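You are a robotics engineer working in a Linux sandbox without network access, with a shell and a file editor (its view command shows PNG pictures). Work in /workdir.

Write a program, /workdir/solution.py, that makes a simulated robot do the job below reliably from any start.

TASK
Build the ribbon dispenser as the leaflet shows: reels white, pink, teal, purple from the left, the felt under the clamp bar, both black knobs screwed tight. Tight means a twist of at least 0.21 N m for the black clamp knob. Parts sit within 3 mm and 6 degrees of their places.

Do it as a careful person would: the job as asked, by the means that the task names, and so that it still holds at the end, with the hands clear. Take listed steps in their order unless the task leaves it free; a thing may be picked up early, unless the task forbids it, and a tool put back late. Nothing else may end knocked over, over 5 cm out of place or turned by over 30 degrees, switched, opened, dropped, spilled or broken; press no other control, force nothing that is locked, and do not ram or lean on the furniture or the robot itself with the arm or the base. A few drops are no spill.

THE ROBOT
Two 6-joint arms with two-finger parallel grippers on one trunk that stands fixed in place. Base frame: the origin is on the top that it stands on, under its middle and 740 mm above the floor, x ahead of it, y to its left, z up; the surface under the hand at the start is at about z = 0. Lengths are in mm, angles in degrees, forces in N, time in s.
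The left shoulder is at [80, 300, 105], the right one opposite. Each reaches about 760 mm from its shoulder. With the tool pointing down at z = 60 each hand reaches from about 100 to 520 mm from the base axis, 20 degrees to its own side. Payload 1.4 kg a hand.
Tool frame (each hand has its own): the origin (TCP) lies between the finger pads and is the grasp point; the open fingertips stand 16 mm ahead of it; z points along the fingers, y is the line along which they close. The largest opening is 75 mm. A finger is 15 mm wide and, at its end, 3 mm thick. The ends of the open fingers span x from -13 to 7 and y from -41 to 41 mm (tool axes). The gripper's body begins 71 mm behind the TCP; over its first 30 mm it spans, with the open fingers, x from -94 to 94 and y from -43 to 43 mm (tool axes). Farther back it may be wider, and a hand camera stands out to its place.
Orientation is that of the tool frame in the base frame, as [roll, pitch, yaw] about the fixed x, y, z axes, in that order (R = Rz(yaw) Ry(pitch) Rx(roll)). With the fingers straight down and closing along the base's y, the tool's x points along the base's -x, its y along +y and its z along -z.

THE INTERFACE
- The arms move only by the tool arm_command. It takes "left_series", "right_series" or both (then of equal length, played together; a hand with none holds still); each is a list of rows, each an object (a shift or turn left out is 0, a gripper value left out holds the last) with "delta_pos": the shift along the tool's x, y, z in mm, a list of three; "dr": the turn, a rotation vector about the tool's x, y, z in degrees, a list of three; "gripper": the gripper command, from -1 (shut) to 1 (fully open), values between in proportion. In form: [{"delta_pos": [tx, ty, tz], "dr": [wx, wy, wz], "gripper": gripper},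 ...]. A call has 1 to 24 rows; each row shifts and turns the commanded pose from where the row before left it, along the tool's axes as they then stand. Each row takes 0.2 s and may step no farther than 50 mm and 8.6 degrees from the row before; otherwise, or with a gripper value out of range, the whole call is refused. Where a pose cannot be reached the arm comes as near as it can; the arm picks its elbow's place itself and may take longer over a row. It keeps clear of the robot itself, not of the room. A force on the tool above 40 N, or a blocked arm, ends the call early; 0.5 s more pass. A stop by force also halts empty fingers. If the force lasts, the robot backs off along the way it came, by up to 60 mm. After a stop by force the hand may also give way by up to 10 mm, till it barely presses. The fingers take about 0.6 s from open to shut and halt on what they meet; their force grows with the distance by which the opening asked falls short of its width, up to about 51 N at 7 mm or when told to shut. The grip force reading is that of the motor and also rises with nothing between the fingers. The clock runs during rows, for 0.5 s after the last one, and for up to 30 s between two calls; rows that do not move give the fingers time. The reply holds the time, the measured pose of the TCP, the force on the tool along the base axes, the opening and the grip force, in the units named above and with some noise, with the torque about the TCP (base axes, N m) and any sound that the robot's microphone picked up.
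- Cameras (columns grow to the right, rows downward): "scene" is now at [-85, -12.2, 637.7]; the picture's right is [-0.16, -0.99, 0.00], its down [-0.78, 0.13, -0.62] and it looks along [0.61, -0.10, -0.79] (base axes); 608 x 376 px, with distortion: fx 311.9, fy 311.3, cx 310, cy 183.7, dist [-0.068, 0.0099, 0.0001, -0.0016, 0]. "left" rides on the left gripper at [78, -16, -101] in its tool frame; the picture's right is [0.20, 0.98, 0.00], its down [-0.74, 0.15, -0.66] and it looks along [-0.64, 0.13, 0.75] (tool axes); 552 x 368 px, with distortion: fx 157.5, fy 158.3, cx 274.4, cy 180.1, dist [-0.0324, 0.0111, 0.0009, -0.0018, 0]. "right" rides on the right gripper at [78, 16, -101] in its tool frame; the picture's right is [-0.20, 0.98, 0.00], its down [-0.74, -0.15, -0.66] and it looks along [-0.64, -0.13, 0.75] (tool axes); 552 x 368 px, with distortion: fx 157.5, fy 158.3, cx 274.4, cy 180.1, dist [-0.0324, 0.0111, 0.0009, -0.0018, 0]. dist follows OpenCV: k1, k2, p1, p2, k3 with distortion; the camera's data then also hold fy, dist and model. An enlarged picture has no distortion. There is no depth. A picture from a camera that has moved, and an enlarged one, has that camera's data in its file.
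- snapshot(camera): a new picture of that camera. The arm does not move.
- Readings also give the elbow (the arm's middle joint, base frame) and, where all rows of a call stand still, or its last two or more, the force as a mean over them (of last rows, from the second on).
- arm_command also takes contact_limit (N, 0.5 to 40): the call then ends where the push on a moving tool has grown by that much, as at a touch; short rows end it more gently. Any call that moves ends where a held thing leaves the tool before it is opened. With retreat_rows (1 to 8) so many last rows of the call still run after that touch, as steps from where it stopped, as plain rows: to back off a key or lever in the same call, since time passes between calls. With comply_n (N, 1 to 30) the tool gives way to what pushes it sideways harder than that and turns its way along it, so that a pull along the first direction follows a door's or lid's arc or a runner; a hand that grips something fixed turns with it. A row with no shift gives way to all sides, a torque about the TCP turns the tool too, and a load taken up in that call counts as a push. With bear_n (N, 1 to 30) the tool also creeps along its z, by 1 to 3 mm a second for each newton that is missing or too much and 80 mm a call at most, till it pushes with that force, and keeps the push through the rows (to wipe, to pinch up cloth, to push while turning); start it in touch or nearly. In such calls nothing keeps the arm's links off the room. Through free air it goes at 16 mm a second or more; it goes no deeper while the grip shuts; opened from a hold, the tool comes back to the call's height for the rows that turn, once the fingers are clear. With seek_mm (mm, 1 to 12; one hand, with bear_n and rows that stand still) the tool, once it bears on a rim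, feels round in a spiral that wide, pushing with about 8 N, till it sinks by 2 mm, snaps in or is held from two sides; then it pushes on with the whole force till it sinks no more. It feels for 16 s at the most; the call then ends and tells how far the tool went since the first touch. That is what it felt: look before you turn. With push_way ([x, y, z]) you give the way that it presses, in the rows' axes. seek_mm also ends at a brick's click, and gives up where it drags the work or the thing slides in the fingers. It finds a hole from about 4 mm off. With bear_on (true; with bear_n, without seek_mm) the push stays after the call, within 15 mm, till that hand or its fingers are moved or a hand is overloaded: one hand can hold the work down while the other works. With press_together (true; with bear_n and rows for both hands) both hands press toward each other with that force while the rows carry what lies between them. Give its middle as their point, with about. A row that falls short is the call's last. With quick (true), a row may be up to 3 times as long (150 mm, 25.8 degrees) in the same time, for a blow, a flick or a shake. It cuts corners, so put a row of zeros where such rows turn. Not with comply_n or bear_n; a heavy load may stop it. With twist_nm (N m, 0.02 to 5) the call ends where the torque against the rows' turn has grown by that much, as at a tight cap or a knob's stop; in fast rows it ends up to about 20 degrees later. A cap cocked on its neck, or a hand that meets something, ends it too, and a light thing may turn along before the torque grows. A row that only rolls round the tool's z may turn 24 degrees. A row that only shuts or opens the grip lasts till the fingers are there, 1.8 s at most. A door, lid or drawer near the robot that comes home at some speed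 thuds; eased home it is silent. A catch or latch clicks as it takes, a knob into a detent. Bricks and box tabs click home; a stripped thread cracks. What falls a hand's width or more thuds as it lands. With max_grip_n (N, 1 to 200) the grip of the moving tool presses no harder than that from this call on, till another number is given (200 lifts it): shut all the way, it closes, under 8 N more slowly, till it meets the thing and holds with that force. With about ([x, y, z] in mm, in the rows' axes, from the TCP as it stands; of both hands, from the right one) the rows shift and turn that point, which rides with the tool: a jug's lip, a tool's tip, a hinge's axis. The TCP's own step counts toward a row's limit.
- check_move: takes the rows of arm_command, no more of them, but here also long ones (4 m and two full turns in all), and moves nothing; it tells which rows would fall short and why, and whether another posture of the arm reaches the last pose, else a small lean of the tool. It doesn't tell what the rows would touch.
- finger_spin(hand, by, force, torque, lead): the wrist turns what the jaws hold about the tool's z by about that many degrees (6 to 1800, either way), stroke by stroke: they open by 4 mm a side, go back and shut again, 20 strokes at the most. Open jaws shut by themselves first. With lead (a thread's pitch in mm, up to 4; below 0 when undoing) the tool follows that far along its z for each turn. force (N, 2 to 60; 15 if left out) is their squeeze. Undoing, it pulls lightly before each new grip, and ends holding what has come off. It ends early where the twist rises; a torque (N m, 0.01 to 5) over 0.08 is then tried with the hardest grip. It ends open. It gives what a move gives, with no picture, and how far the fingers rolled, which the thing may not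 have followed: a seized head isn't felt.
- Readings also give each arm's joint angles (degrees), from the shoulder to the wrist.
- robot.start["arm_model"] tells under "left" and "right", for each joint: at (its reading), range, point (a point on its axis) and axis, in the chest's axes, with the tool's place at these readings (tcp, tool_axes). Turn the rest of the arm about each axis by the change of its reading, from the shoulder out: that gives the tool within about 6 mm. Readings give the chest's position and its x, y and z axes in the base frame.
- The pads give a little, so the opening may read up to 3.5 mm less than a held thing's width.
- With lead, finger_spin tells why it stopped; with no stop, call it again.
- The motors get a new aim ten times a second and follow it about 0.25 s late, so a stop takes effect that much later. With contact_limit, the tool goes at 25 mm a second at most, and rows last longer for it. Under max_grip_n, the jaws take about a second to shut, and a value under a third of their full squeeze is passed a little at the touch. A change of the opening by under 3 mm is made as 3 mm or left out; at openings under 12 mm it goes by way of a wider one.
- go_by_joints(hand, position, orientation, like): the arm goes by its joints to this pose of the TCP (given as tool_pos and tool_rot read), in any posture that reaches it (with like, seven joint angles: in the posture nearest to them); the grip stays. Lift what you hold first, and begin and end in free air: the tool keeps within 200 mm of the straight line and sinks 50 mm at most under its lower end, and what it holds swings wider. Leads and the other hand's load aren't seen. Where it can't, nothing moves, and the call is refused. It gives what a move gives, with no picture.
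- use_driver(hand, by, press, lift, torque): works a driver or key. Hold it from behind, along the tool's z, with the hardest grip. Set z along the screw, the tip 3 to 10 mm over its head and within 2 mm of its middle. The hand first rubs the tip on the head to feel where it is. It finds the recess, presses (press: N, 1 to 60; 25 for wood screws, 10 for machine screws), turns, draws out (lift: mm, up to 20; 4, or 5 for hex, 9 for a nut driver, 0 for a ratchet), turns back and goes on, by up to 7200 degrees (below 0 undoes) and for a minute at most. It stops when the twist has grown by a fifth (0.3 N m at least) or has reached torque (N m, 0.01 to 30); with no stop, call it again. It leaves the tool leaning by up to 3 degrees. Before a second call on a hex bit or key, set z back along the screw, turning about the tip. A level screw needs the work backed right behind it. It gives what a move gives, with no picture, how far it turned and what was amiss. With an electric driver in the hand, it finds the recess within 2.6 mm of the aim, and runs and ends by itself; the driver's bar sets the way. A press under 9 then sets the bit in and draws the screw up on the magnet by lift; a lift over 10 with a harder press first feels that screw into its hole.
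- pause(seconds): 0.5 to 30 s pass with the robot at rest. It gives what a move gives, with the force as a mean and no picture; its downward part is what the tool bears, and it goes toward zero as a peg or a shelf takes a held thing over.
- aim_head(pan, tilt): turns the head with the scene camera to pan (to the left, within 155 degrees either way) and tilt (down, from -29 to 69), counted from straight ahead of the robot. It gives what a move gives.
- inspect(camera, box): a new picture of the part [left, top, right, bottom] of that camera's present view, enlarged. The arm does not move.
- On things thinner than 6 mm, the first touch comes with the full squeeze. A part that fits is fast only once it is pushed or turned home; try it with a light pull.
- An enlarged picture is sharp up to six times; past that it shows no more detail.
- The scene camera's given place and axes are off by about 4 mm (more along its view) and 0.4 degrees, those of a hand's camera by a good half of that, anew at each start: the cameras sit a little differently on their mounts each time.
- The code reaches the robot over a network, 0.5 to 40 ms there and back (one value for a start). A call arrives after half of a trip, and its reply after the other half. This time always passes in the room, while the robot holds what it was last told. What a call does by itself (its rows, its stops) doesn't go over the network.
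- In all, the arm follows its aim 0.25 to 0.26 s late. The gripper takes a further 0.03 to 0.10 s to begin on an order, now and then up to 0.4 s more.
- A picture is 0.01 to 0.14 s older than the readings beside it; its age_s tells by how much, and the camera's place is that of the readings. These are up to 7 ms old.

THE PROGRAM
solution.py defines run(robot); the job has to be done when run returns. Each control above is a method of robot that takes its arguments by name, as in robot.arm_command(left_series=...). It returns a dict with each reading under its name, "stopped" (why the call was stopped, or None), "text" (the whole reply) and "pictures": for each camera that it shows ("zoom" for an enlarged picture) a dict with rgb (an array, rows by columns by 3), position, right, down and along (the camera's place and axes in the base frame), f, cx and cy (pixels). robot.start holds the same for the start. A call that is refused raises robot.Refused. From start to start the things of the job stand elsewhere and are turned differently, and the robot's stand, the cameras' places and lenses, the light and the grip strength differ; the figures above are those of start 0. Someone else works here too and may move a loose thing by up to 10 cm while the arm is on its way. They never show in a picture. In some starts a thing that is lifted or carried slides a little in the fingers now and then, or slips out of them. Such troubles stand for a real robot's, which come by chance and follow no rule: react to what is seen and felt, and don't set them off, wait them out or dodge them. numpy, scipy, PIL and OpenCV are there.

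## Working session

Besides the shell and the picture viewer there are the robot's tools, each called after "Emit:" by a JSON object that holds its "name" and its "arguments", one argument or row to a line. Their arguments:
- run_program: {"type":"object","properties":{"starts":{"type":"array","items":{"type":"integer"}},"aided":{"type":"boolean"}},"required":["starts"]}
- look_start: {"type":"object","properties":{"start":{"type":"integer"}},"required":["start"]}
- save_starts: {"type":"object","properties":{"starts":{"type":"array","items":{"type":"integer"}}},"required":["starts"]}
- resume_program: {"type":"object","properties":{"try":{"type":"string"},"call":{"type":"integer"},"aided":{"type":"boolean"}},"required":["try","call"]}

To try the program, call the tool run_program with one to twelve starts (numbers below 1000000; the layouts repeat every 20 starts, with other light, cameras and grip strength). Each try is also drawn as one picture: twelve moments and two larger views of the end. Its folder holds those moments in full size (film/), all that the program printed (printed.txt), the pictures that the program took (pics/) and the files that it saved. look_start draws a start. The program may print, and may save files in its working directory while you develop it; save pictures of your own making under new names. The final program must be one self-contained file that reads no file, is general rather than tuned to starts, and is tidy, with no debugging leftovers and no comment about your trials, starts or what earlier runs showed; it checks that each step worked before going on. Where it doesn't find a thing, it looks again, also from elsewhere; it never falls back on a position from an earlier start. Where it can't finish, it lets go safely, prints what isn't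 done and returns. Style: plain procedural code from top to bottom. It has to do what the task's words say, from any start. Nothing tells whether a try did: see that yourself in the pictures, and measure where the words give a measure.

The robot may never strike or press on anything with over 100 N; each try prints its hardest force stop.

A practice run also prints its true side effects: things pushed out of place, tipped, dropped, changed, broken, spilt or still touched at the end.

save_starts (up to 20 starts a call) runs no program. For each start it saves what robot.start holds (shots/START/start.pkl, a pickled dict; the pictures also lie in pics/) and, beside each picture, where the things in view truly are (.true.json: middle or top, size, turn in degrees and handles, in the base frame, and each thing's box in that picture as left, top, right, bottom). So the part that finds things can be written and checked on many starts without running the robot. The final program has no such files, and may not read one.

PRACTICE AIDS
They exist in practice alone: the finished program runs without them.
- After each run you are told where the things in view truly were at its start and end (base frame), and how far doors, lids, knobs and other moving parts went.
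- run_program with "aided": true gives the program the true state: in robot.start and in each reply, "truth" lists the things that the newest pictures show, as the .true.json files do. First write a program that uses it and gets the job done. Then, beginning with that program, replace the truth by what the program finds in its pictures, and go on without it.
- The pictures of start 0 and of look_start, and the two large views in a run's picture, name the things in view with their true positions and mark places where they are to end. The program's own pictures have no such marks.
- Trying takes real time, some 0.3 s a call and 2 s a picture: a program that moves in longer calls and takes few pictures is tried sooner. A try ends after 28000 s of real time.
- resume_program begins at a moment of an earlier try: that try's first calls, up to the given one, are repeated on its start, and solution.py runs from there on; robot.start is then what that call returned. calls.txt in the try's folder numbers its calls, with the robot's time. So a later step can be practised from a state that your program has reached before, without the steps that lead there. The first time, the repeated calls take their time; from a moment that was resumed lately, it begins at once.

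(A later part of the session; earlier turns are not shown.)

View /workdir/pics/m.png

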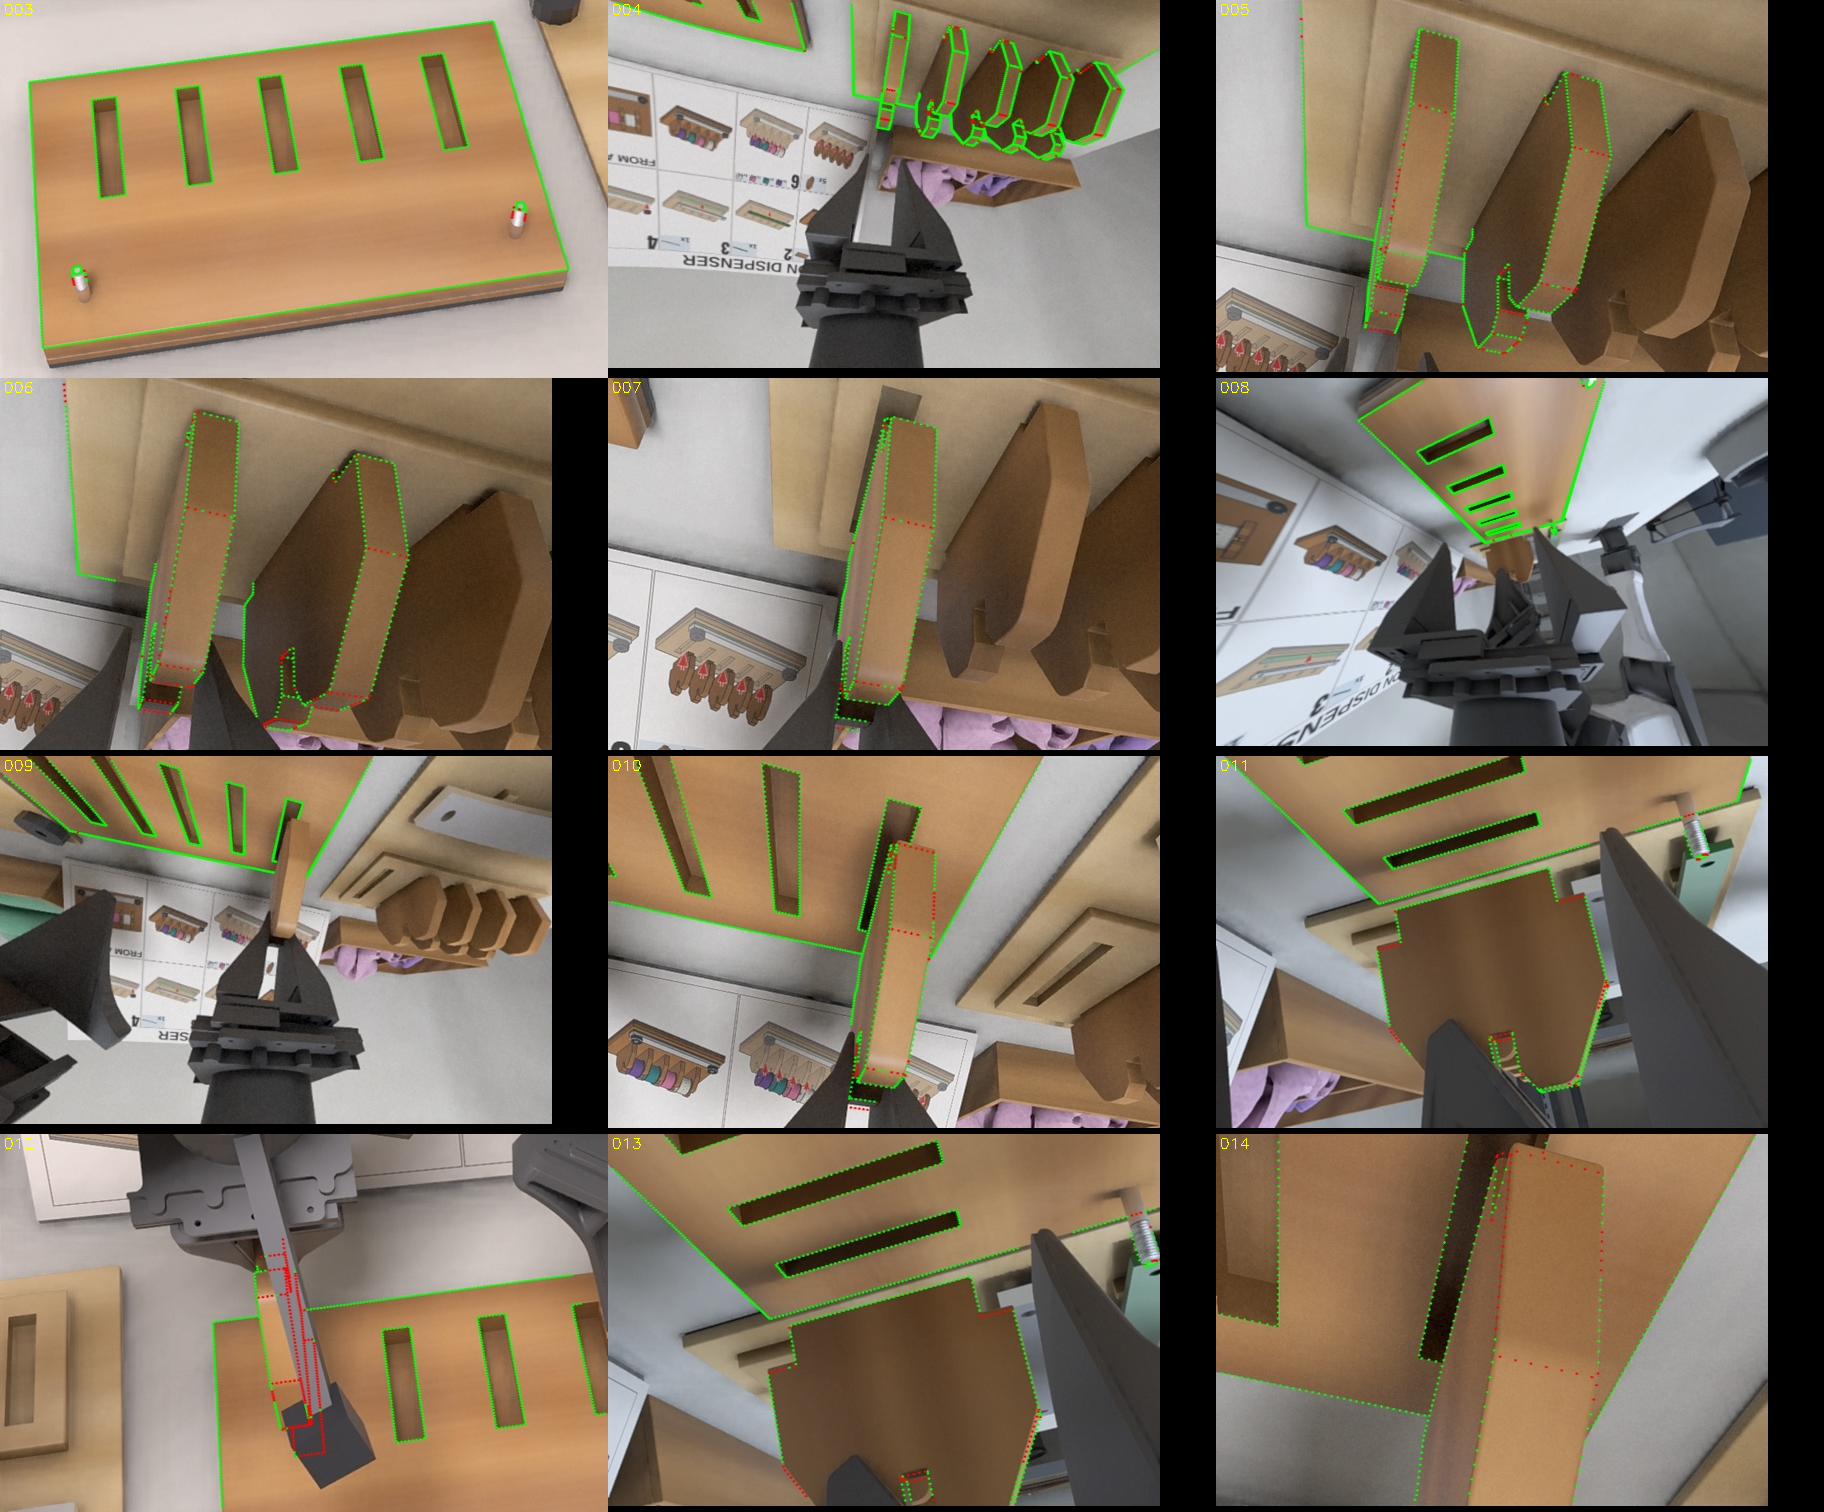

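```bash
cd /workdir; ls; ls runs; wc -l src/*.py; cat src/0_head.py src/1_dbg.py src/a_geom.py src/b_parts.py
```

```text
__pycache__
an1.py
cal2.py
cal3.py
cal4.py
cal_base.pkl
cal_base.py
cal_mount.pkl
cal_rack.pkl
calib.py
dev.py
exp.py
fin.py
fin2.py
lib.py
mont.py
pics
runs
shots
solution.py
src
start0
002_start1
003_start0
004_start0
005_start0
006_start0
007_start0
007_start1
008_start0
    9 src/0_head.py
   15 src/1_dbg.py
  145 src/a_geom.py
   86 src/b_parts.py
  178 src/c_fit.py
  140 src/d_arm.py
  104 src/e_look.py
  677 total
"""Builds the ribbon dispenser."""
import cv2
import numpy as np
from scipy.spatial import ConvexHull
from scipy.spatial.transform import Rotation

SPACING = 1.5


import os, pickle, time  # DBG
np.set_printoptions(precision=2, suppress=True, linewidth=250)  # DBG
def log(job, *a):  # DBG
    with open('log.txt', 'a') as f: print(f"{job['reply']['t']:6.1f}", *a, file=f)  # DBG
def shot(job, view, bodies, others):  # DBG
    n = job['nshot'] = job.get('nshot', 0) + 1  # DBG
    im = (255 * (view['rgb'][:, :, ::-1] / 255.) ** 0.75).astype(np.uint8)  # DBG
    for b in bodies:  # DBG
        px, nr, w, _ = visible_edges(job['frames'], view, b, others)  # DBG
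        if not len(px): continue  # DBG
        m, c = match_edges(view, px, nr, 2)  # DBG
        for p, mm, cc in zip(px, m, c): cv2.circle(im, tuple(int(v) for v in np.round(p * 16)), 10, (0, 255, 0) if abs(mm) < 1.3 and cc > 0.15 else (0, 0, 255), -1, cv2.LINE_AA, 4)  # DBG
    os.makedirs('o', exist_ok=True); cv2.imwrite(f'o/{n:03d}.jpg', im)  # DBG
    pickle.dump(dict(view={k: v for k, v in view.items() if k not in ('smooth', 'distances', 'rgb')}, png=cv2.imencode('.png', view['rgb'])[1], frames=job['frames'], holder=job['holder'], arms=job['arms']), open(f'o/{n:03d}.pkl', 'wb'))  # DBG
    log(job, '   shot', n)  # DBG
# ---------------------------------------------------------------- poses

def pose(position=(0, 0, 0), x=0.0, y=0.0, z=0.0):
    """A 4x4 pose: turned about the fixed x, y and z axes (degrees), then shifted."""
    T = np.eye(4)
    T[:3, :3] = Rotation.from_euler("xyz", [x, y, z], degrees=True).as_matrix()
    T[:3, 3] = position
    return T


def inv(T):
    return np.linalg.inv(T)


def carry(T, points):
    return np.asarray(points, float) @ T[:3, :3].T + T[:3, 3]


def moved(T, shift):
    """T shifted along the axes that it is given in."""
    return pose(shift) @ T


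def nudged(T, step):
    """T shifted and turned in its own axes by [mm, mm, mm, degrees, degrees, degrees]."""
    D = np.eye(4)
    D[:3, :3] = cv2.Rodrigues(np.radians(np.asarray(step[3:], float)))[0]
    D[:3, 3] = step[:3]
    return T @ D


def step_between(A, B):
    """The step that nudges A to B."""
    D = inv(A) @ B
    return np.r_[D[:3, 3], Rotation.from_matrix(D[:3, :3]).as_rotvec(degrees=True)]


def heading(T):
    return np.degrees(np.arctan2(T[1, 0], T[0, 0]))


def lean(T):
    return np.degrees(np.arccos(np.clip(T[2, 2], -1, 1)))


def unit(v):
    v = np.asarray(v, float)
    return v / (np.linalg.norm(v, axis=-1, keepdims=True) + 1e-12)


# ---------------------------------------------------------------- shapes
# A shape lists edge samples, round sides (whose outline depends on the viewer) and convex solids (which hide
# what lies behind them). An edge sample is a row: point, tangent, the normals of its two faces, weight.

def edge(a, b, face1, face2, weight=1.0, margin=0.7):
    a, b = np.asarray(a, float), np.asarray(b, float)
    length = np.linalg.norm(b - a)
    count = max(2, int(length / SPACING))
    along = np.linspace(margin, length - margin, count)[:, None]
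    rest = np.r_[unit(b - a), unit(face1), unit(face2), weight]
    return np.c_[a + along * unit(b - a), np.tile(rest, (count, 1))]


def ring(centre, radius, face, hole=False, weight=1.0):
    """A circular edge of a flat face with the normal `face`."""
    face = unit(face)
    u = unit(np.cross(face, np.roll(face, 1)))
    count = max(20, int(2 * np.pi * radius / SPACING))
    angle = np.arange(count)[:, None] * 2 * np.pi / count
    out = np.cos(angle) * u + np.sin(angle) * np.cross(face, u)
    faces = np.tile(face, (count, 1))
    return np.c_[centre + radius * out, np.cross(face, out), faces, faces if hole else out, np.full(count, weight)]


def solid(points):
    """The bounding planes and corners of the convex hull of points."""
    points = np.asarray(points, float)
    planes = ConvexHull(points).equations
    return planes[np.unique(planes.round(4), axis=0, return_index=True)[1]], points


def prism(outline, low, high, axis):
    """The two copies of a flat outline at low and high along axis."""
    outline = np.asarray(outline, float)
    return [np.insert(outline, axis, level, axis=1) for level in (low, high)]


def prism_edges(outline, low, high, axis, weights=(1.0, 1.0), ribs=()):
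    """The edges of a prism: both outlines and the ribs at the listed corners. The outline runs anticlockwise."""
    outline = np.asarray(outline, float)
    run = np.roll(outline, -1, axis=0) - outline
    sides = np.insert(np.c_[run[:, 1], -run[:, 0]], axis, 0, axis=1)
    ends = prism(outline, low, high, axis)
    rows = [edge(ends[0][i], ends[1][i], sides[i - 1], sides[i]) for i in ribs]
    for corners, sign, weight in zip(ends, (-1, 1), weights):
        for i in range(len(outline) if weight else 0):
            rows.append(edge(corners[i - 1], corners[i], sign * np.eye(3)[axis], sides[i - 1], weight))
    return rows


def rectangle(half_x, half_y, x=0.0, y=0.0):
    return np.array([(-half_x, -half_y), (half_x, -half_y), (half_x, half_y), (-half_x, half_y)]) + (x, y)


def circle(radius, x=0.0, y=0.0, count=20):
    angle = np.arange(count) * 2 * np.pi / count
    return np.c_[x + radius * np.cos(angle), y + radius * np.sin(angle)]


def shape(edges=(), solids=(), rounds=()):
    return {"edges": np.vstack([np.zeros((0, 13)), *edges]), "rounds": list(rounds),
            "solids": [solid(np.vstack(points)) for points in solids]}


def outline_samples(form, eye):
    """The edge samples of a shape that face a viewer at eye (in the shape's axes)."""
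    rows = [form["edges"]]
    for start, end, radius, weight in form["rounds"]:
        axis = unit(np.subtract(end, start))
        toward = eye - start - axis * np.dot(eye - start, axis)
        distance = np.linalg.norm(toward)
        if distance > 1.5 * radius:
            toward, cosine = toward / distance, radius / distance
            for sign in (-1, 1):
                out = cosine * toward + sign * np.sqrt(1 - cosine ** 2) * np.cross(axis, toward)
                rows.append(edge(start + radius * out, end + radius * out, toward, -toward, weight, 0.3))
    rows = np.vstack(rows)
    sight = unit(eye - rows[:, :3])
    facing = np.c_[np.sum(sight * rows[:, 6:9], axis=1), np.sum(sight * rows[:, 9:12], axis=1)]
    rows = rows.copy()
    crease = (facing.min(axis=1) > 0) & (np.sum(rows[:, 6:9] * rows[:, 9:12], axis=1) < 0.99)
    rows[crease, 12] *= 0.4
    return rows[facing.max(axis=1) > 0.03]


def hidden_by(planes, eye, points, grown):
    """Which sight lines from eye to points pass through a convex solid, grown by so many mm."""
    start = planes[:, :3] @ eye + planes[:, 3] - grown
    slope = (points - eye) @ planes[:, :3].T
    crossing = -start / np.where(np.abs(slope) < 1e-9, 1e-9, slope)
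    enter = np.where(slope < 0, crossing, 0).max(axis=1)
    leave = np.where(slope >= 0, crossing, 1).min(axis=1)
    return np.maximum(enter, 0) < np.minimum(leave, 1)


# ---------------------------------------------------------------- the parts (mm)
# Every part's x points away from the robot and its y to the left, as the part sits in the finished dispenser.

UP = np.array([0.0, 0.0, 1.0])
BASE_TOP, SLOT_X, SLOT_PITCH = 24.0, 29.8, 43.4
STUD_X, STUD_Y, STUD_TOP = -54.2, 104.0, 50.0
THICKNESS = {"felt": 5.0, "bar": 8.0}
TAB, UPRIGHT_TOP, AXLE_HEIGHT = 14.0, 78.0, 60.0
KNOB_HEIGHT, REEL_RADIUS = 13.0, 26.0
RACK_PITCH, BOARD_TOP = 46.0, 8.0
REEL_ORDER = ("white", "pink", "teal", "purple")


def base_shape():
    outline = rectangle(77.15, 124.65)
    edges, rounds = prism_edges(outline, 0, BASE_TOP, 2, (0, 0.4)), []
    for k in range(-2, 3):
        rim = prism(rectangle(30.3, 6.3, SLOT_X, k * SLOT_PITCH), 0, BASE_TOP, 2)[1]
        edges += [edge(rim[i - 1], rim[i], UP, UP) for i in range(4)]
    for side in (-1, 1):
        tip = np.array([STUD_X, side * STUD_Y, STUD_TOP])
        edges.append(ring(tip, 2.0, UP, hole=True, weight=0.5))
        rounds.append((tip - 12 * UP, tip - 2 * UP, 3.0, 2.0))
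    return shape(edges, [prism(outline, 0, BASE_TOP, 2)], rounds)


def strip_shape(thickness):
    outline = rectangle(11, 118)
    edges = prism_edges(outline, 0, thickness, 2, (0.7, 1), range(4))
    edges += [ring((0, side * STUD_Y, thickness), 3.7, UP, hole=True, weight=2) for side in (-1, 1)]
    return shape(edges, [prism(outline, 0, thickness, 2)])


def upright_shape():
    half = [(30, 0), (30, TAB), (39.8, TAB), (39.8, 46), (21.8, UPRIGHT_TOP), (9, UPRIGHT_TOP), (4.15, 71), (4.15, 56.6)]
    mirrored = [(-x, z) for x, z in half[::-1]]
    pieces = [half[:2] + mirrored[-2:], half[2:4] + [(33.8, 56.6), (-33.8, 56.6)] + mirrored[-4:-2], half[3:], mirrored[:5]]
    return shape(prism_edges(half + mirrored, -5.9, 5.9, 1, ribs=range(16)), [prism(p, -5.9, 5.9, 1) for p in pieces])


def reel_shape():
    axis = np.array([0.0, 1.0, 0.0])
    edges, rounds = [], [(-10 * axis, 10 * axis, 23.4, 1.0)]
    solids = [prism(circle(23.4), -13.5, 13.5, 1)]
    for out in (axis, -axis):
        edges += [ring(15.1 * out, REEL_RADIUS, out), ring(13.5 * out, REEL_RADIUS, -out, weight=0.7)]
        rounds.append((15.5 * out, 20 * out, 3.4, 1.0))
        solids.append(prism(circle(REEL_RADIUS, count=32), 13.5 * out[1], 15.1 * out[1], 1))
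    return shape(edges, solids, rounds)


def knob_shape():
    top = KNOB_HEIGHT * UP
    edges = [ring(top, 13.6, UP), ring(0 * UP, 13.6, -UP, weight=0.6), ring(top, 3.27, UP, hole=True, weight=2)]
    return shape(edges, [prism(circle(13.6), 0, KNOB_HEIGHT, 2)], [(0 * UP, top, 13.6, 1.0)])


def rack_shape():
    board, block = rectangle(115, 134.7), rectangle(50, 115, 55)
    return shape(prism_edges(board, 0, BOARD_TOP, 2, (0, 0.5)), [prism(board, 0, BOARD_TOP, 2), prism(block, 0, 16, 2)])


def finger_shape(side):
    """A finger, with y counted from its pad."""
    flip, near = np.array([1, side, 1.0]), (1, 0, 0)
    edges = [edge(flip * (6.0, 3.1, 13), flip * (6.4, 7.2, -11), near, near),
             edge(flip * (6.4, 8.5, -15.5), flip * (6.2, 23.3, -50.5), near, near)]
    levels = [(16.5, -7, 0, 3), (-13, -37, 1, 7.5), (-53, -85, 2.5, 25), (-72, -92, 3, 25)]
    slices = [flip * [(x, y, z) for x in (far, 6.5) for y in (inner, outer)] for z, far, inner, outer in levels]
    return shape(edges, [slices[:2], slices[1:]])


def palm_shape(side):
    """The gripper's body, the wrist and the camera on its stalk."""
    camera = prism(rectangle(16, 16, 92, -19 * side), -135, -103, 2)
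    stalk = [prism(rectangle(7, 7, 92, -19 * side), -135, -120, 2)[0], prism(rectangle(7, 7, -12), -165, -145, 2)[0]]
    return shape(solids=[prism(rectangle(51, 45, -44), -101, -66, 2), prism(circle(36, -44), -250, -100, 2), camera, stalk])


SHAPES = {"base": base_shape(), "felt": strip_shape(THICKNESS["felt"]), "bar": strip_shape(THICKNESS["bar"]),
          "upright": upright_shape(), "reel": reel_shape(), "knob": knob_shape(), "rack": rack_shape()}
SIDE = {"left": 1, "right": -1}
FINGERS = {side: finger_shape(side) for side in (-1, 1)}
PALMS = {hand: palm_shape(side) for hand, side in SIDE.items()}
```

```bash
cd /workdir; cat src/c_fit.py src/d_arm.py src/e_look.py
```

```text
# ---------------------------------------------------------------- pictures and fitting shapes to them
# Poses are chains of named frames and fixed transforms. A view is a picture with its camera's chain. A body is a
# shape with its chain. Fitting changes the named frames until the bodies' edges lie on the pictures' edges.

def chained(frames, chain):
    T = np.eye(4)
    for link in chain:
        T = T @ (frames[link] if isinstance(link, str) else link)
    return T


def camera_pose(picture):
    T = np.eye(4)
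    axes = np.c_[picture["right"], picture["down"], picture["along"]]
    T[:3, :3] = Rotation.from_matrix(axes).as_matrix()
    T[:3, 3] = picture["position"]
    return T


def make_view(picture, chain):
    rgb = np.ascontiguousarray(picture["rgb"][:, :, :3])
    return {"chain": chain, "rgb": rgb, "smooth": cv2.GaussianBlur(rgb.astype(np.float32), (0, 0), 0.8),
            "focal": np.array([picture["f"], picture.get("fy", picture["f"])], float),
            "centre": np.array([picture["cx"], picture["cy"]], float) - 0.5,
            "dist": np.array(picture.get("dist", np.zeros(5)), float), "size": np.array(rgb.shape[1::-1])}


def project(view, points):
    """Pixels of points given in the camera's axes."""
    xy = np.clip(points[:, :2] / np.maximum(points[:, 2:], 1.0), -3, 3)
    k1, k2, p1, p2, k3 = view["dist"]
    x, y = xy.T
    r2 = x * x + y * y
    gain = 1 + r2 * (k1 + r2 * (k2 + r2 * k3))
    bent = np.c_[x * gain + 2 * p1 * x * y + p2 * (r2 + 2 * x * x), y * gain + 2 * p2 * x * y + p1 * (r2 + 2 * y * y)]
    return bent * view["focal"] + view["centre"]


def sample(image, pixels):
    pixels = np.asarray(pixels, np.float32)
    return cv2.remap(image, pixels[..., 0], pixels[..., 1], cv2.INTER_LINEAR, borderMode=cv2.BORDER_REPLICATE)


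def edge_distances(view):
    """For each of 12 edge directions, how far every pixel is from an edge of about that direction."""
    if "distances" not in view:
        level = cv2.GaussianBlur(np.log(view["smooth"] + 20), (0, 0), 0.8)
        gx, gy = cv2.Scharr(level, cv2.CV_32F, 1, 0) / 32, cv2.Scharr(level, cv2.CV_32F, 0, 1) / 32
        best = np.argmax(gx ** 2 + gy ** 2, axis=2)[:, :, None]
        gx, gy = np.take_along_axis(gx, best, 2)[:, :, 0], np.take_along_axis(gy, best, 2)[:, :, 0]
        low = max(0.018, 3 * np.median(np.hypot(gx, gy))) * 1e4
        found = cv2.Canny((gx * 1e4).astype(np.int16), (gy * 1e4).astype(np.int16), low, 1.6 * low, L2gradient=True)
        direction = np.degrees(np.arctan2(gy, gx))
        maps = []
        for k in range(12):
            fitting = (found > 0) & (np.abs((direction - 15 * k + 90) % 180 - 90) < 17)
            distance = cv2.distanceTransform((~fitting).astype(np.uint8), cv2.DIST_L2, 3)
            maps.append(np.pad(np.minimum(distance, 99), 1, constant_values=99))
        view["distances"] = np.array(maps)
    return view["distances"]


def visible_edges(frames, view, body, scenery, free=()):
    """A body's visible edge samples in a view: pixels, normals, weights and the pixels' slopes by the free frames."""
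    camera, T = chained(frames, view["chain"]), chained(frames, body["chain"])
    rows = outline_samples(body["shape"], carry(inv(T), camera[:3, 3]))
    world = carry(T, rows[:, :3])
    local = carry(inv(camera), world)
    pixels = project(view, local)
    keep = (local[:, 2] > 20) & np.all((pixels > 2) & (pixels < view["size"] - 3), axis=1)
    for other in [body] + [b for b in scenery if b["name"] != body["name"]]:
        back = inv(chained(frames, other["chain"]))
        for planes, _ in other["shape"]["solids"]:
            grown = -0.15 if other is body else other["halo"]
            keep[keep] = ~hidden_by(planes, carry(back, camera[:3, 3]), carry(back, world[keep]), grown)
    rows, world, local, pixels = rows[keep], world[keep], local[keep], pixels[keep]
    run = project(view, local + 0.1 * rows[:, 3:6] @ (camera[:3, :3].T @ T[:3, :3]).T) - pixels
    weights = rows[:, 12] * np.minimum(1, np.linalg.norm(run, axis=1) * 10 * SPACING / 5)
    by_point = np.stack([project(view, local + 0.01 * camera[k, :3]) - pixels for k in range(3)], axis=2) * 100
    slopes = np.zeros((len(rows), 2, 6 * len(free)))
    for chain, sign in ((body["chain"], 1), (view["chain"], -1)):
        for i, link in enumerate(chain):
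            if isinstance(link, str) and link in free:
                F, k = chained(frames, chain[:i + 1]), 6 * list(free).index(link)
                swing = np.radians(np.cross(F[:3, :3].T, (world - F[:3, 3])[:, None]))
                slopes[:, :, k:k + 3] += sign * by_point @ F[:3, :3]
                slopes[:, :, k + 3:k + 6] += sign * by_point @ swing.transpose(0, 2, 1)
    return pixels, unit(run[:, ::-1] * (1, -1)), weights, slopes


def match_edges(view, pixels, normals, reach):
    """For each sample, how far along its normal the likeliest picture edge lies, and how clear that edge is."""
    steps = np.arange(-reach - 2, reach + 3)
    lines = pixels[:, None] + steps[:, None] * normals[:, None]
    along = 1.3 * (normals[:, ::-1] * (1, -1))[:, None]
    colours = (sample(view["smooth"], lines - along) + sample(view["smooth"], lines)
               + sample(view["smooth"], lines + along)) / 3
    change = (colours[:, 2:] - colours[:, :-2]) / (colours.mean(axis=(1, 2), keepdims=True) + 20)
    strength = np.linalg.norm(change, axis=2)
    before, middle, after = strength[:, :-2], strength[:, 1:-1], strength[:, 2:]
    clear = np.where((middle >= before) & (middle > after), np.clip((middle - 0.03) / 0.15, 0, 1), 0)
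    merit = clear * (1 + np.minimum(middle, 1)) * np.exp(-(steps[2:-2] / reach) ** 2)
    at = np.arange(len(pixels)), merit.argmax(axis=1)
    bend = np.minimum(before[at] - 2 * middle[at] + after[at], -1e-6)
    return steps[2:-2][at[1]] + np.clip(0.5 * (before[at] - after[at]) / bend, -0.5, 0.5), clear[at]


def search(frames, views, bodies, scenery, spreads, tries=3000):
    """Coarse fit: an annealed random search over the frames named in spreads. Returns the share of edges met."""
    random = np.random.default_rng(0)
    sigma = np.concatenate(list(spreads.values()))
    tables = []
    for view in views:
        seen = [visible_edges(frames, view, body, scenery, spreads) for body in bodies]
        pixels, normals, weights, slopes = (np.concatenate(part) for part in zip(*seen))
        if weights.sum() > 5:
            pick = np.searchsorted(np.cumsum(weights), np.linspace(0.002, 0.998, 160) * weights.sum())
            turn = np.round(np.degrees(np.arctan2(normals[pick, 1], normals[pick, 0])) / 15).astype(int) % 12
            tables.append((edge_distances(view), pixels[pick], turn, slopes[pick] * sigma, weights.sum()))
    if not tables:
        return 0.0
    _, sway, ways = np.linalg.svd(np.vstack([t[3].reshape(-1, len(sigma)) for t in tables]), full_matrices=False)
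    sway = sway / np.sqrt(160 * len(tables)) + 1e-6
    guesses = random.normal(size=(tries, len(sigma))) * 1.2
    guesses[0] = 0
    blur = max(3.0, 0.25 * np.sqrt(np.sum(sway[:3] ** 2)))
    while True:
        score = 0.0
        for distances, pixels, turn, slopes, weight in tables:
            spots = (guesses @ (slopes @ ways.T).reshape(-1, len(sigma)).T).reshape(len(guesses), -1, 2) + pixels + 1.5
            column = np.clip(spots[..., 0], 0, distances.shape[2] - 1).astype(int)
            row = np.clip(spots[..., 1], 0, distances.shape[1] - 1).astype(int)
            score = score + weight * np.mean(1 / (1 + (distances[turn, row, column] / blur) ** 2), axis=1)
        score = score / sum(t[4] for t in tables)
        order = np.argsort(0.004 * np.sum(guesses ** 2, axis=1) - score)
        if blur < 1.3:
            break
        best = guesses[order[:tries // 40]]
        jitter = np.minimum(0.6, 0.9 * blur / sway) * random.uniform(0.2, 1, size=(14 * len(best), 1))
        guesses = np.vstack([best, np.repeat(best, 14, axis=0) + jitter * random.normal(size=jitter.shape)])
        blur *= 0.82
    for name, step in zip(spreads, (guesses[order[0]] @ ways * sigma).reshape(-1, 6)):
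        frames[name] = nudged(frames[name], step)
    return score[order[0]]


def refine(frames, views, bodies, scenery, spreads, expected, reaches=(6, 4, 3, 2, 2)):
    """Fine fit by robust least squares, drawn toward the expected frames. Returns each body's share of edges met."""
    prior = 1 / np.concatenate(list(spreads.values())) ** 2
    for reach in reaches:
        slopes, misses, weights, met = [np.zeros((0, len(prior)))], [[]], [[]], {b["name"]: [0, 0] for b in bodies}
        for view in views:
            for body in bodies:
                pixels, normals, weight, slope = visible_edges(frames, view, body, scenery, spreads)
                if len(pixels):
                    miss, clear = match_edges(view, pixels, normals, reach)
                    slopes.append(np.einsum("ni,nij->nj", normals, slope))
                    misses.append(miss)
                    weights.append(weight * clear)
                    met[body["name"]][0] += np.sum(weight * (clear > 0.15) * (np.abs(miss) < 1.3))
                    met[body["name"]][1] += np.sum(weight)
        slopes, misses, weights = np.vstack(slopes), np.concatenate(misses), np.concatenate(weights)
        drift = np.concatenate([step_between(expected[name], frames[name]) for name in spreads])
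        step = np.zeros(len(prior))
        for width in (0.5 * reach, 0.35 * reach, 0.3 * reach):
            trust = 0.25 * weights / (1 + ((misses - slopes @ step) / width) ** 2)
            normal = slopes.T @ (slopes * trust[:, None]) + np.diag(prior)
            step = np.linalg.solve(normal, slopes.T @ (trust * misses) - prior * drift)
        for name, part in zip(spreads, step.reshape(-1, 6)):
            frames[name] = nudged(frames[name], part)
    doubt = dict(zip(spreads, np.sqrt(np.diag(np.linalg.inv(normal))).reshape(-1, 6)))
    return {name: good / max(total, 15) for name, (good, total) in met.items()}, doubt


def make_body(name, form, chain, halo=1.0):
    return {"name": name, "shape": form, "chain": chain, "halo": halo}


# ---------------------------------------------------------------- the arms
# Readings come from the motors and differ from the true pose. Each arm keeps an estimate of that difference (six
# joint offsets and a shift), which is renewed whenever its camera has placed the hand. Goals are true poses.

JOINTS = [0, 1, 3, 4, 5, 6]
OFFSET_SPREAD = np.array([1, 1, 1, 1.5, 1.5, 1.5, 3, 3, 3]) ** 2


class Failed(Exception):
    """A step of the job did not work."""


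def make_arm(start, hand):
    model, chest = start["arm_model"][hand], np.array(start["chest position"])
    rest = pose(model["tcp"] + chest)
    rest[:3, :3] = Rotation.from_matrix(np.transpose(model["tool_axes"])).as_matrix()
    return {"at": np.array(model["at"])[JOINTS], "range": np.array(model["range"])[JOINTS], "rest": rest,
            "point": np.array(model["point"])[JOINTS] + chest, "axis": unit(np.array(model["axis"])[JOINTS]),
            "offsets": np.zeros(9), "aim": pose(start[hand + "_tool_pos"], *start[hand + "_tool_rot"]),
            "holds": None, "lag": np.full(6, 0.15), "way": 0.0}


def forward(arm, joints):
    """The tool's pose at these joint angles, its slopes by them (mm and degrees a degree), and the joints' places."""
    T, axes, points = np.eye(4), [], []
    for axis, point, angle in zip(arm["axis"], arm["point"], joints - arm["at"]):
        axes.append(T[:3, :3] @ axis)
        points.append(carry(T, point))
        turn = np.eye(4)
        turn[:3, :3] = cv2.Rodrigues(axis * np.radians(angle))[0]
        turn[:3, 3] = point - turn[:3, :3] @ point
        T = T @ turn
    T = T @ arm["rest"]
    return T, np.vstack([np.radians(np.cross(axes, T[:3, 3] - points)).T, np.transpose(axes)]), np.array(points)


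def gap(A, B):
    """The shift and turn from A to B along the base's axes."""
    return np.r_[B[:3, 3] - A[:3, 3], np.degrees(cv2.Rodrigues(B[:3, :3] @ A[:3, :3].T)[0].ravel())]


def bridged(A, shift_and_turn):
    """A shifted and turned along the base's axes."""
    return nudged(A, (np.reshape(shift_and_turn, (2, 3)) @ A[:3, :3]).ravel())


def solve_joints(arm, goal, joints=None):
    """Joint angles for a pose, and the least room (degrees) that they leave; far below 0 if it is out of reach."""
    joints = np.array(arm["at"] if joints is None else joints, float)
    weight = np.array([1, 1, 1, 4, 4, 4.0])
    for _ in range(40):
        T, slopes, _ = forward(arm, joints)
        miss, slopes = gap(T, goal) * weight, slopes * weight[:, None]
        if np.linalg.norm(miss) < 0.02:
            room = np.minimum(joints - arm["range"][:, 0], arm["range"][:, 1] - joints)
            return joints, np.min(room - (0, 0, 22, 0, 0, 0))
        step = np.linalg.solve(slopes.T @ slopes + 0.01 * np.eye(6), slopes.T @ miss)
        joints += step * min(1, 20 / np.abs(step).max())
        joints[2] = max(joints[2], 4)
    return joints, -100.0


def offset_slopes(arm, joints):
    return np.c_[forward(arm, joints)[1], np.eye(6, 3)]


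def take_reading(job, reply):
    job["reply"] = reply
    for hand, arm in job["arms"].items():
        arm["read"] = pose(reply[hand + "_tool_pos"], *reply[hand + "_tool_rot"])
        arm["joints"] = np.array(reply[hand + "_joint angles"])[JOINTS]
        arm["opening"] = reply[hand + "_gripper_width"]
        job["frames"][hand] = bridged(arm["read"], offset_slopes(arm, arm["joints"]) @ arm["offsets"])
    return reply


def learn_offsets(job, hand):
    """Renew the arm's offsets so that they explain where its camera has just placed the hand."""
    arm = job["arms"][hand]
    slopes = offset_slopes(arm, arm["joints"])
    miss = gap(arm["read"], job["frames"][hand]) - slopes @ arm["offsets"]
    spread = slopes * OFFSET_SPREAD
    arm["offsets"] += spread.T @ np.linalg.solve(spread @ slopes.T + 1e-6 * np.eye(6), miss)


def as_read(arm, goal):
    """The reading at which the tool truly is at goal."""
    joints = solve_joints(arm, goal, arm["joints"])[0] - arm["offsets"][:6]
    return bridged(goal, -offset_slopes(arm, joints) @ arm["offsets"])


def rows_between(A, B, stride, turn=7.0):
    whole = gap(A, B)
    count = int(max(1, np.ceil(np.linalg.norm(whole[:3]) / stride), np.ceil(np.linalg.norm(whole[3:]) / turn)))
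    stations = [bridged(A, whole * k / count) for k in range(count + 1)]
    steps = [step_between(a, b) for a, b in zip(stations, stations[1:])]
    return [{"delta_pos": s[:3].tolist(), "dr": s[3:].tolist()} for s in steps]


def grip_value(opening):
    return float(np.clip(opening / 37.5 - 1, -1, 1))


def send(job, hand, aims, stride=30.0, opening=None, **options):
    """Lead the commanded pose through aims (as read). Returns why the call was stopped, or None."""
    arm, rows = job["arms"][hand], []
    for aim in aims:
        rows += rows_between(arm["aim"], aim, stride)
        arm["aim"] = aim
    if opening is not None:
        rows[0]["gripper"] = grip_value(opening)
    for first in range(0, len(rows), 24):
        reply = take_reading(job, job["robot"].arm_command(**{hand + "_series": rows[first:first + 24]}, **options))
        short = "out of reach" in reply["text"]
        log(job, 'send', hand, len(rows), 'at', job["frames"][hand][:3, 3], 'lag', gap(arm["read"], arm["aim"]), 'F', reply[hand + "_contact_force"], 'w', arm["opening"], reply["stopped"] or '', [l for l in reply["text"].split("\n") if "reach" in l] or '')  # DBG
        if reply["stopped"] or short or "bear_n" in options or "comply_n" in options:
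            arm["aim"] = arm["read"]
        if reply["stopped"]:
            return reply["stopped"]
    return None


def move(job, hand, *goals, **options):
    """Move through true poses."""
    arm = job["arms"][hand]
    return send(job, hand, [as_read(arm, goal) for goal in goals], **options)


def set_grip(job, hand, opening, force=200):
    rows = [{"gripper": grip_value(opening)}]
    reply = take_reading(job, job["robot"].arm_command(**{hand + "_series": rows}, max_grip_n=force))
    log(job, 'grip', hand, opening, '->', reply[hand + "_gripper_width"], reply[hand + "_grasp_force"], 'F', reply[hand + "_contact_force"], reply["stopped"] or '')  # DBG
    return job["arms"][hand]["opening"]


def pointing(position, yaw=0.0, tilt=0.0):
    """A tool pose: fingers down, closing along y and the camera at -x; then tilted forward and turned by yaw."""
    return pose(position, y=-tilt, z=yaw) @ np.diag([-1.0, 1, -1, 1])


# ---------------------------------------------------------------- looking at the things

def kind_of(name):
    return "reel" if name in REEL_ORDER else name.split()[0]


def body_of(job, name):
    """A part as a body. Its frame is given in that of its holder (a hand or the base), if it has one."""
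    holder = job["holder"].get(name)
    halo = -0.3 if name in ("base", "rack") else 0.3
    return make_body(name, SHAPES[kind_of(name)], [holder, name] if holder else [name], halo)


def place_of(job, name):
    return chained(job["frames"], body_of(job, name)["chain"])


def hand_over(job, name, holder):
    """From now on the part moves with holder (None: it lies by itself)."""
    T = place_of(job, name)
    job["frames"][name] = inv(job["frames"][holder]) @ T if holder else T
    job["holder"][name] = holder


def fingers_of(job, hand):
    half = job["arms"][hand]["opening"] / 2
    return [make_body(f"{hand} finger {side}", FINGERS[side], [hand, pose((0, side * half, 0))]) for side in (-1, 1)]


def scenery(job, camera):
    """Everything that may hide an edge from a camera."""
    bodies = [body_of(job, name) for name in job["holder"]]
    for hand, arm in job["arms"].items():
        bodies += fingers_of(job, hand)
        palm = dict(PALMS[hand], solids=PALMS[hand]["solids"][:2]) if hand == camera else PALMS[hand]
        bodies.append(make_body(hand + " palm", palm, [hand], 2.0))
        if camera == "scene":
            points, cube = forward(arm, arm["joints"])[2], np.vstack(prism(circle(38, count=8), -34, 34, 2))
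            links = shape(solids=[(points[k] + cube, points[k + 1] + cube) for k in (0, 1, 2)])
            bodies.append(make_body(hand + " arm", links, []))
    return bodies


def corners_of(job, *names):
    return np.vstack([carry(place_of(job, n), points) for n in names for _, points in SHAPES[kind_of(n)]["solids"]])


def look(job, camera, points=None, margin=8.0):
    """A new view: the camera's whole picture, or an enlarged one around points (with a margin in mm)."""
    whole = job["whole"][camera]
    if points is None:
        return make_view(job["robot"].snapshot(camera=camera)["pictures"][camera], whole["chain"])
    local = carry(inv(chained(job["frames"], whole["chain"])), points)
    local[:, 2] = np.maximum(local[:, 2], 20)
    pixels, room = project(whole, local), margin * whole["focal"] / local[:, 2:]
    low, high = np.clip([(pixels - room).min(axis=0), (pixels + room).max(axis=0)], 0, whole["size"])
    half = np.maximum((high - low) / 2, whole["size"] / 11)
    middle = np.clip((low + high) / 2, half, whole["size"] - half)
    box = [int(v) for v in np.r_[middle - half, middle + half]]
    return make_view(job["robot"].inspect(camera=camera, box=box)["pictures"]["zoom"], whole["chain"])


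def fit(job, views, names, spreads, coarse=(), camera=None):
    """Fit the frames in spreads to the named parts' edges. Each (frame, parts) in coarse is searched for first."""
    frames = job["frames"]
    spreads = {name: np.array(spread, float) for name, spread in spreads.items()}
    expected, others = dict(frames), scenery(job, camera or views[0]["chain"][0])
    for frame, parts in coarse:
        search(frames, views, [body_of(job, n) for n in parts], others, {frame: spreads[frame]})
    met, doubt = refine(frames, views, [body_of(job, n) for n in names], others, spreads, expected)
    log(job, 'fit', {k: round(float(v), 2) for k, v in met.items()}, *[f"{k}: {step_between(expected[k], frames[k])} +-{doubt[k]}" for k in spreads])  # DBG
    for view in views: shot(job, view, [body_of(job, n) for n in names], others)  # DBG
    for hand in job["arms"]:
        if hand in spreads:
            learn_offsets(job, hand)
    return met


def calibrate_mount(job, hand):
    """Place the hand's camera on the hand by looking at the open fingers. Returns whether they were seen well."""
    frames, mount = job["frames"], hand + " mount"
    view = look(job, hand, carry(frames[hand], [(6, y, z) for y in (-58, 58) for z in (16, -45)]), 3)
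    spreads, expected = {mount: np.array([1.5, 1.5, 2.5, 0.2, 0.2, 0.2])}, dict(frames)
    search(frames, [view], fingers_of(job, hand), [], spreads)
    met = refine(frames, [view], fingers_of(job, hand), [], spreads, expected)[0]
    log(job, 'mount', hand, met, step_between(expected[mount], frames[mount]))  # DBG
    shot(job, view, fingers_of(job, hand), [])  # DBG
    if min(met.values()) < 0.75:
        frames[mount] = expected[mount]
    return min(met.values()) >= 0.75


def begin(robot):
    start = robot.start
    job = {"robot": robot, "frames": {"scene": camera_pose(start["pictures"]["scene"])}, "holder": {}, "done": [],
           "arms": {hand: make_arm(start, hand) for hand in SIDE},
           "whole": {"scene": make_view(start["pictures"]["scene"], ["scene"])}}
    take_reading(job, start)
    for hand in SIDE:
        job["frames"][hand + " mount"] = inv(job["frames"][hand]) @ camera_pose(start["pictures"][hand])
        job["whole"][hand] = make_view(start["pictures"][hand], [hand, hand + " mount"])
    return job
```

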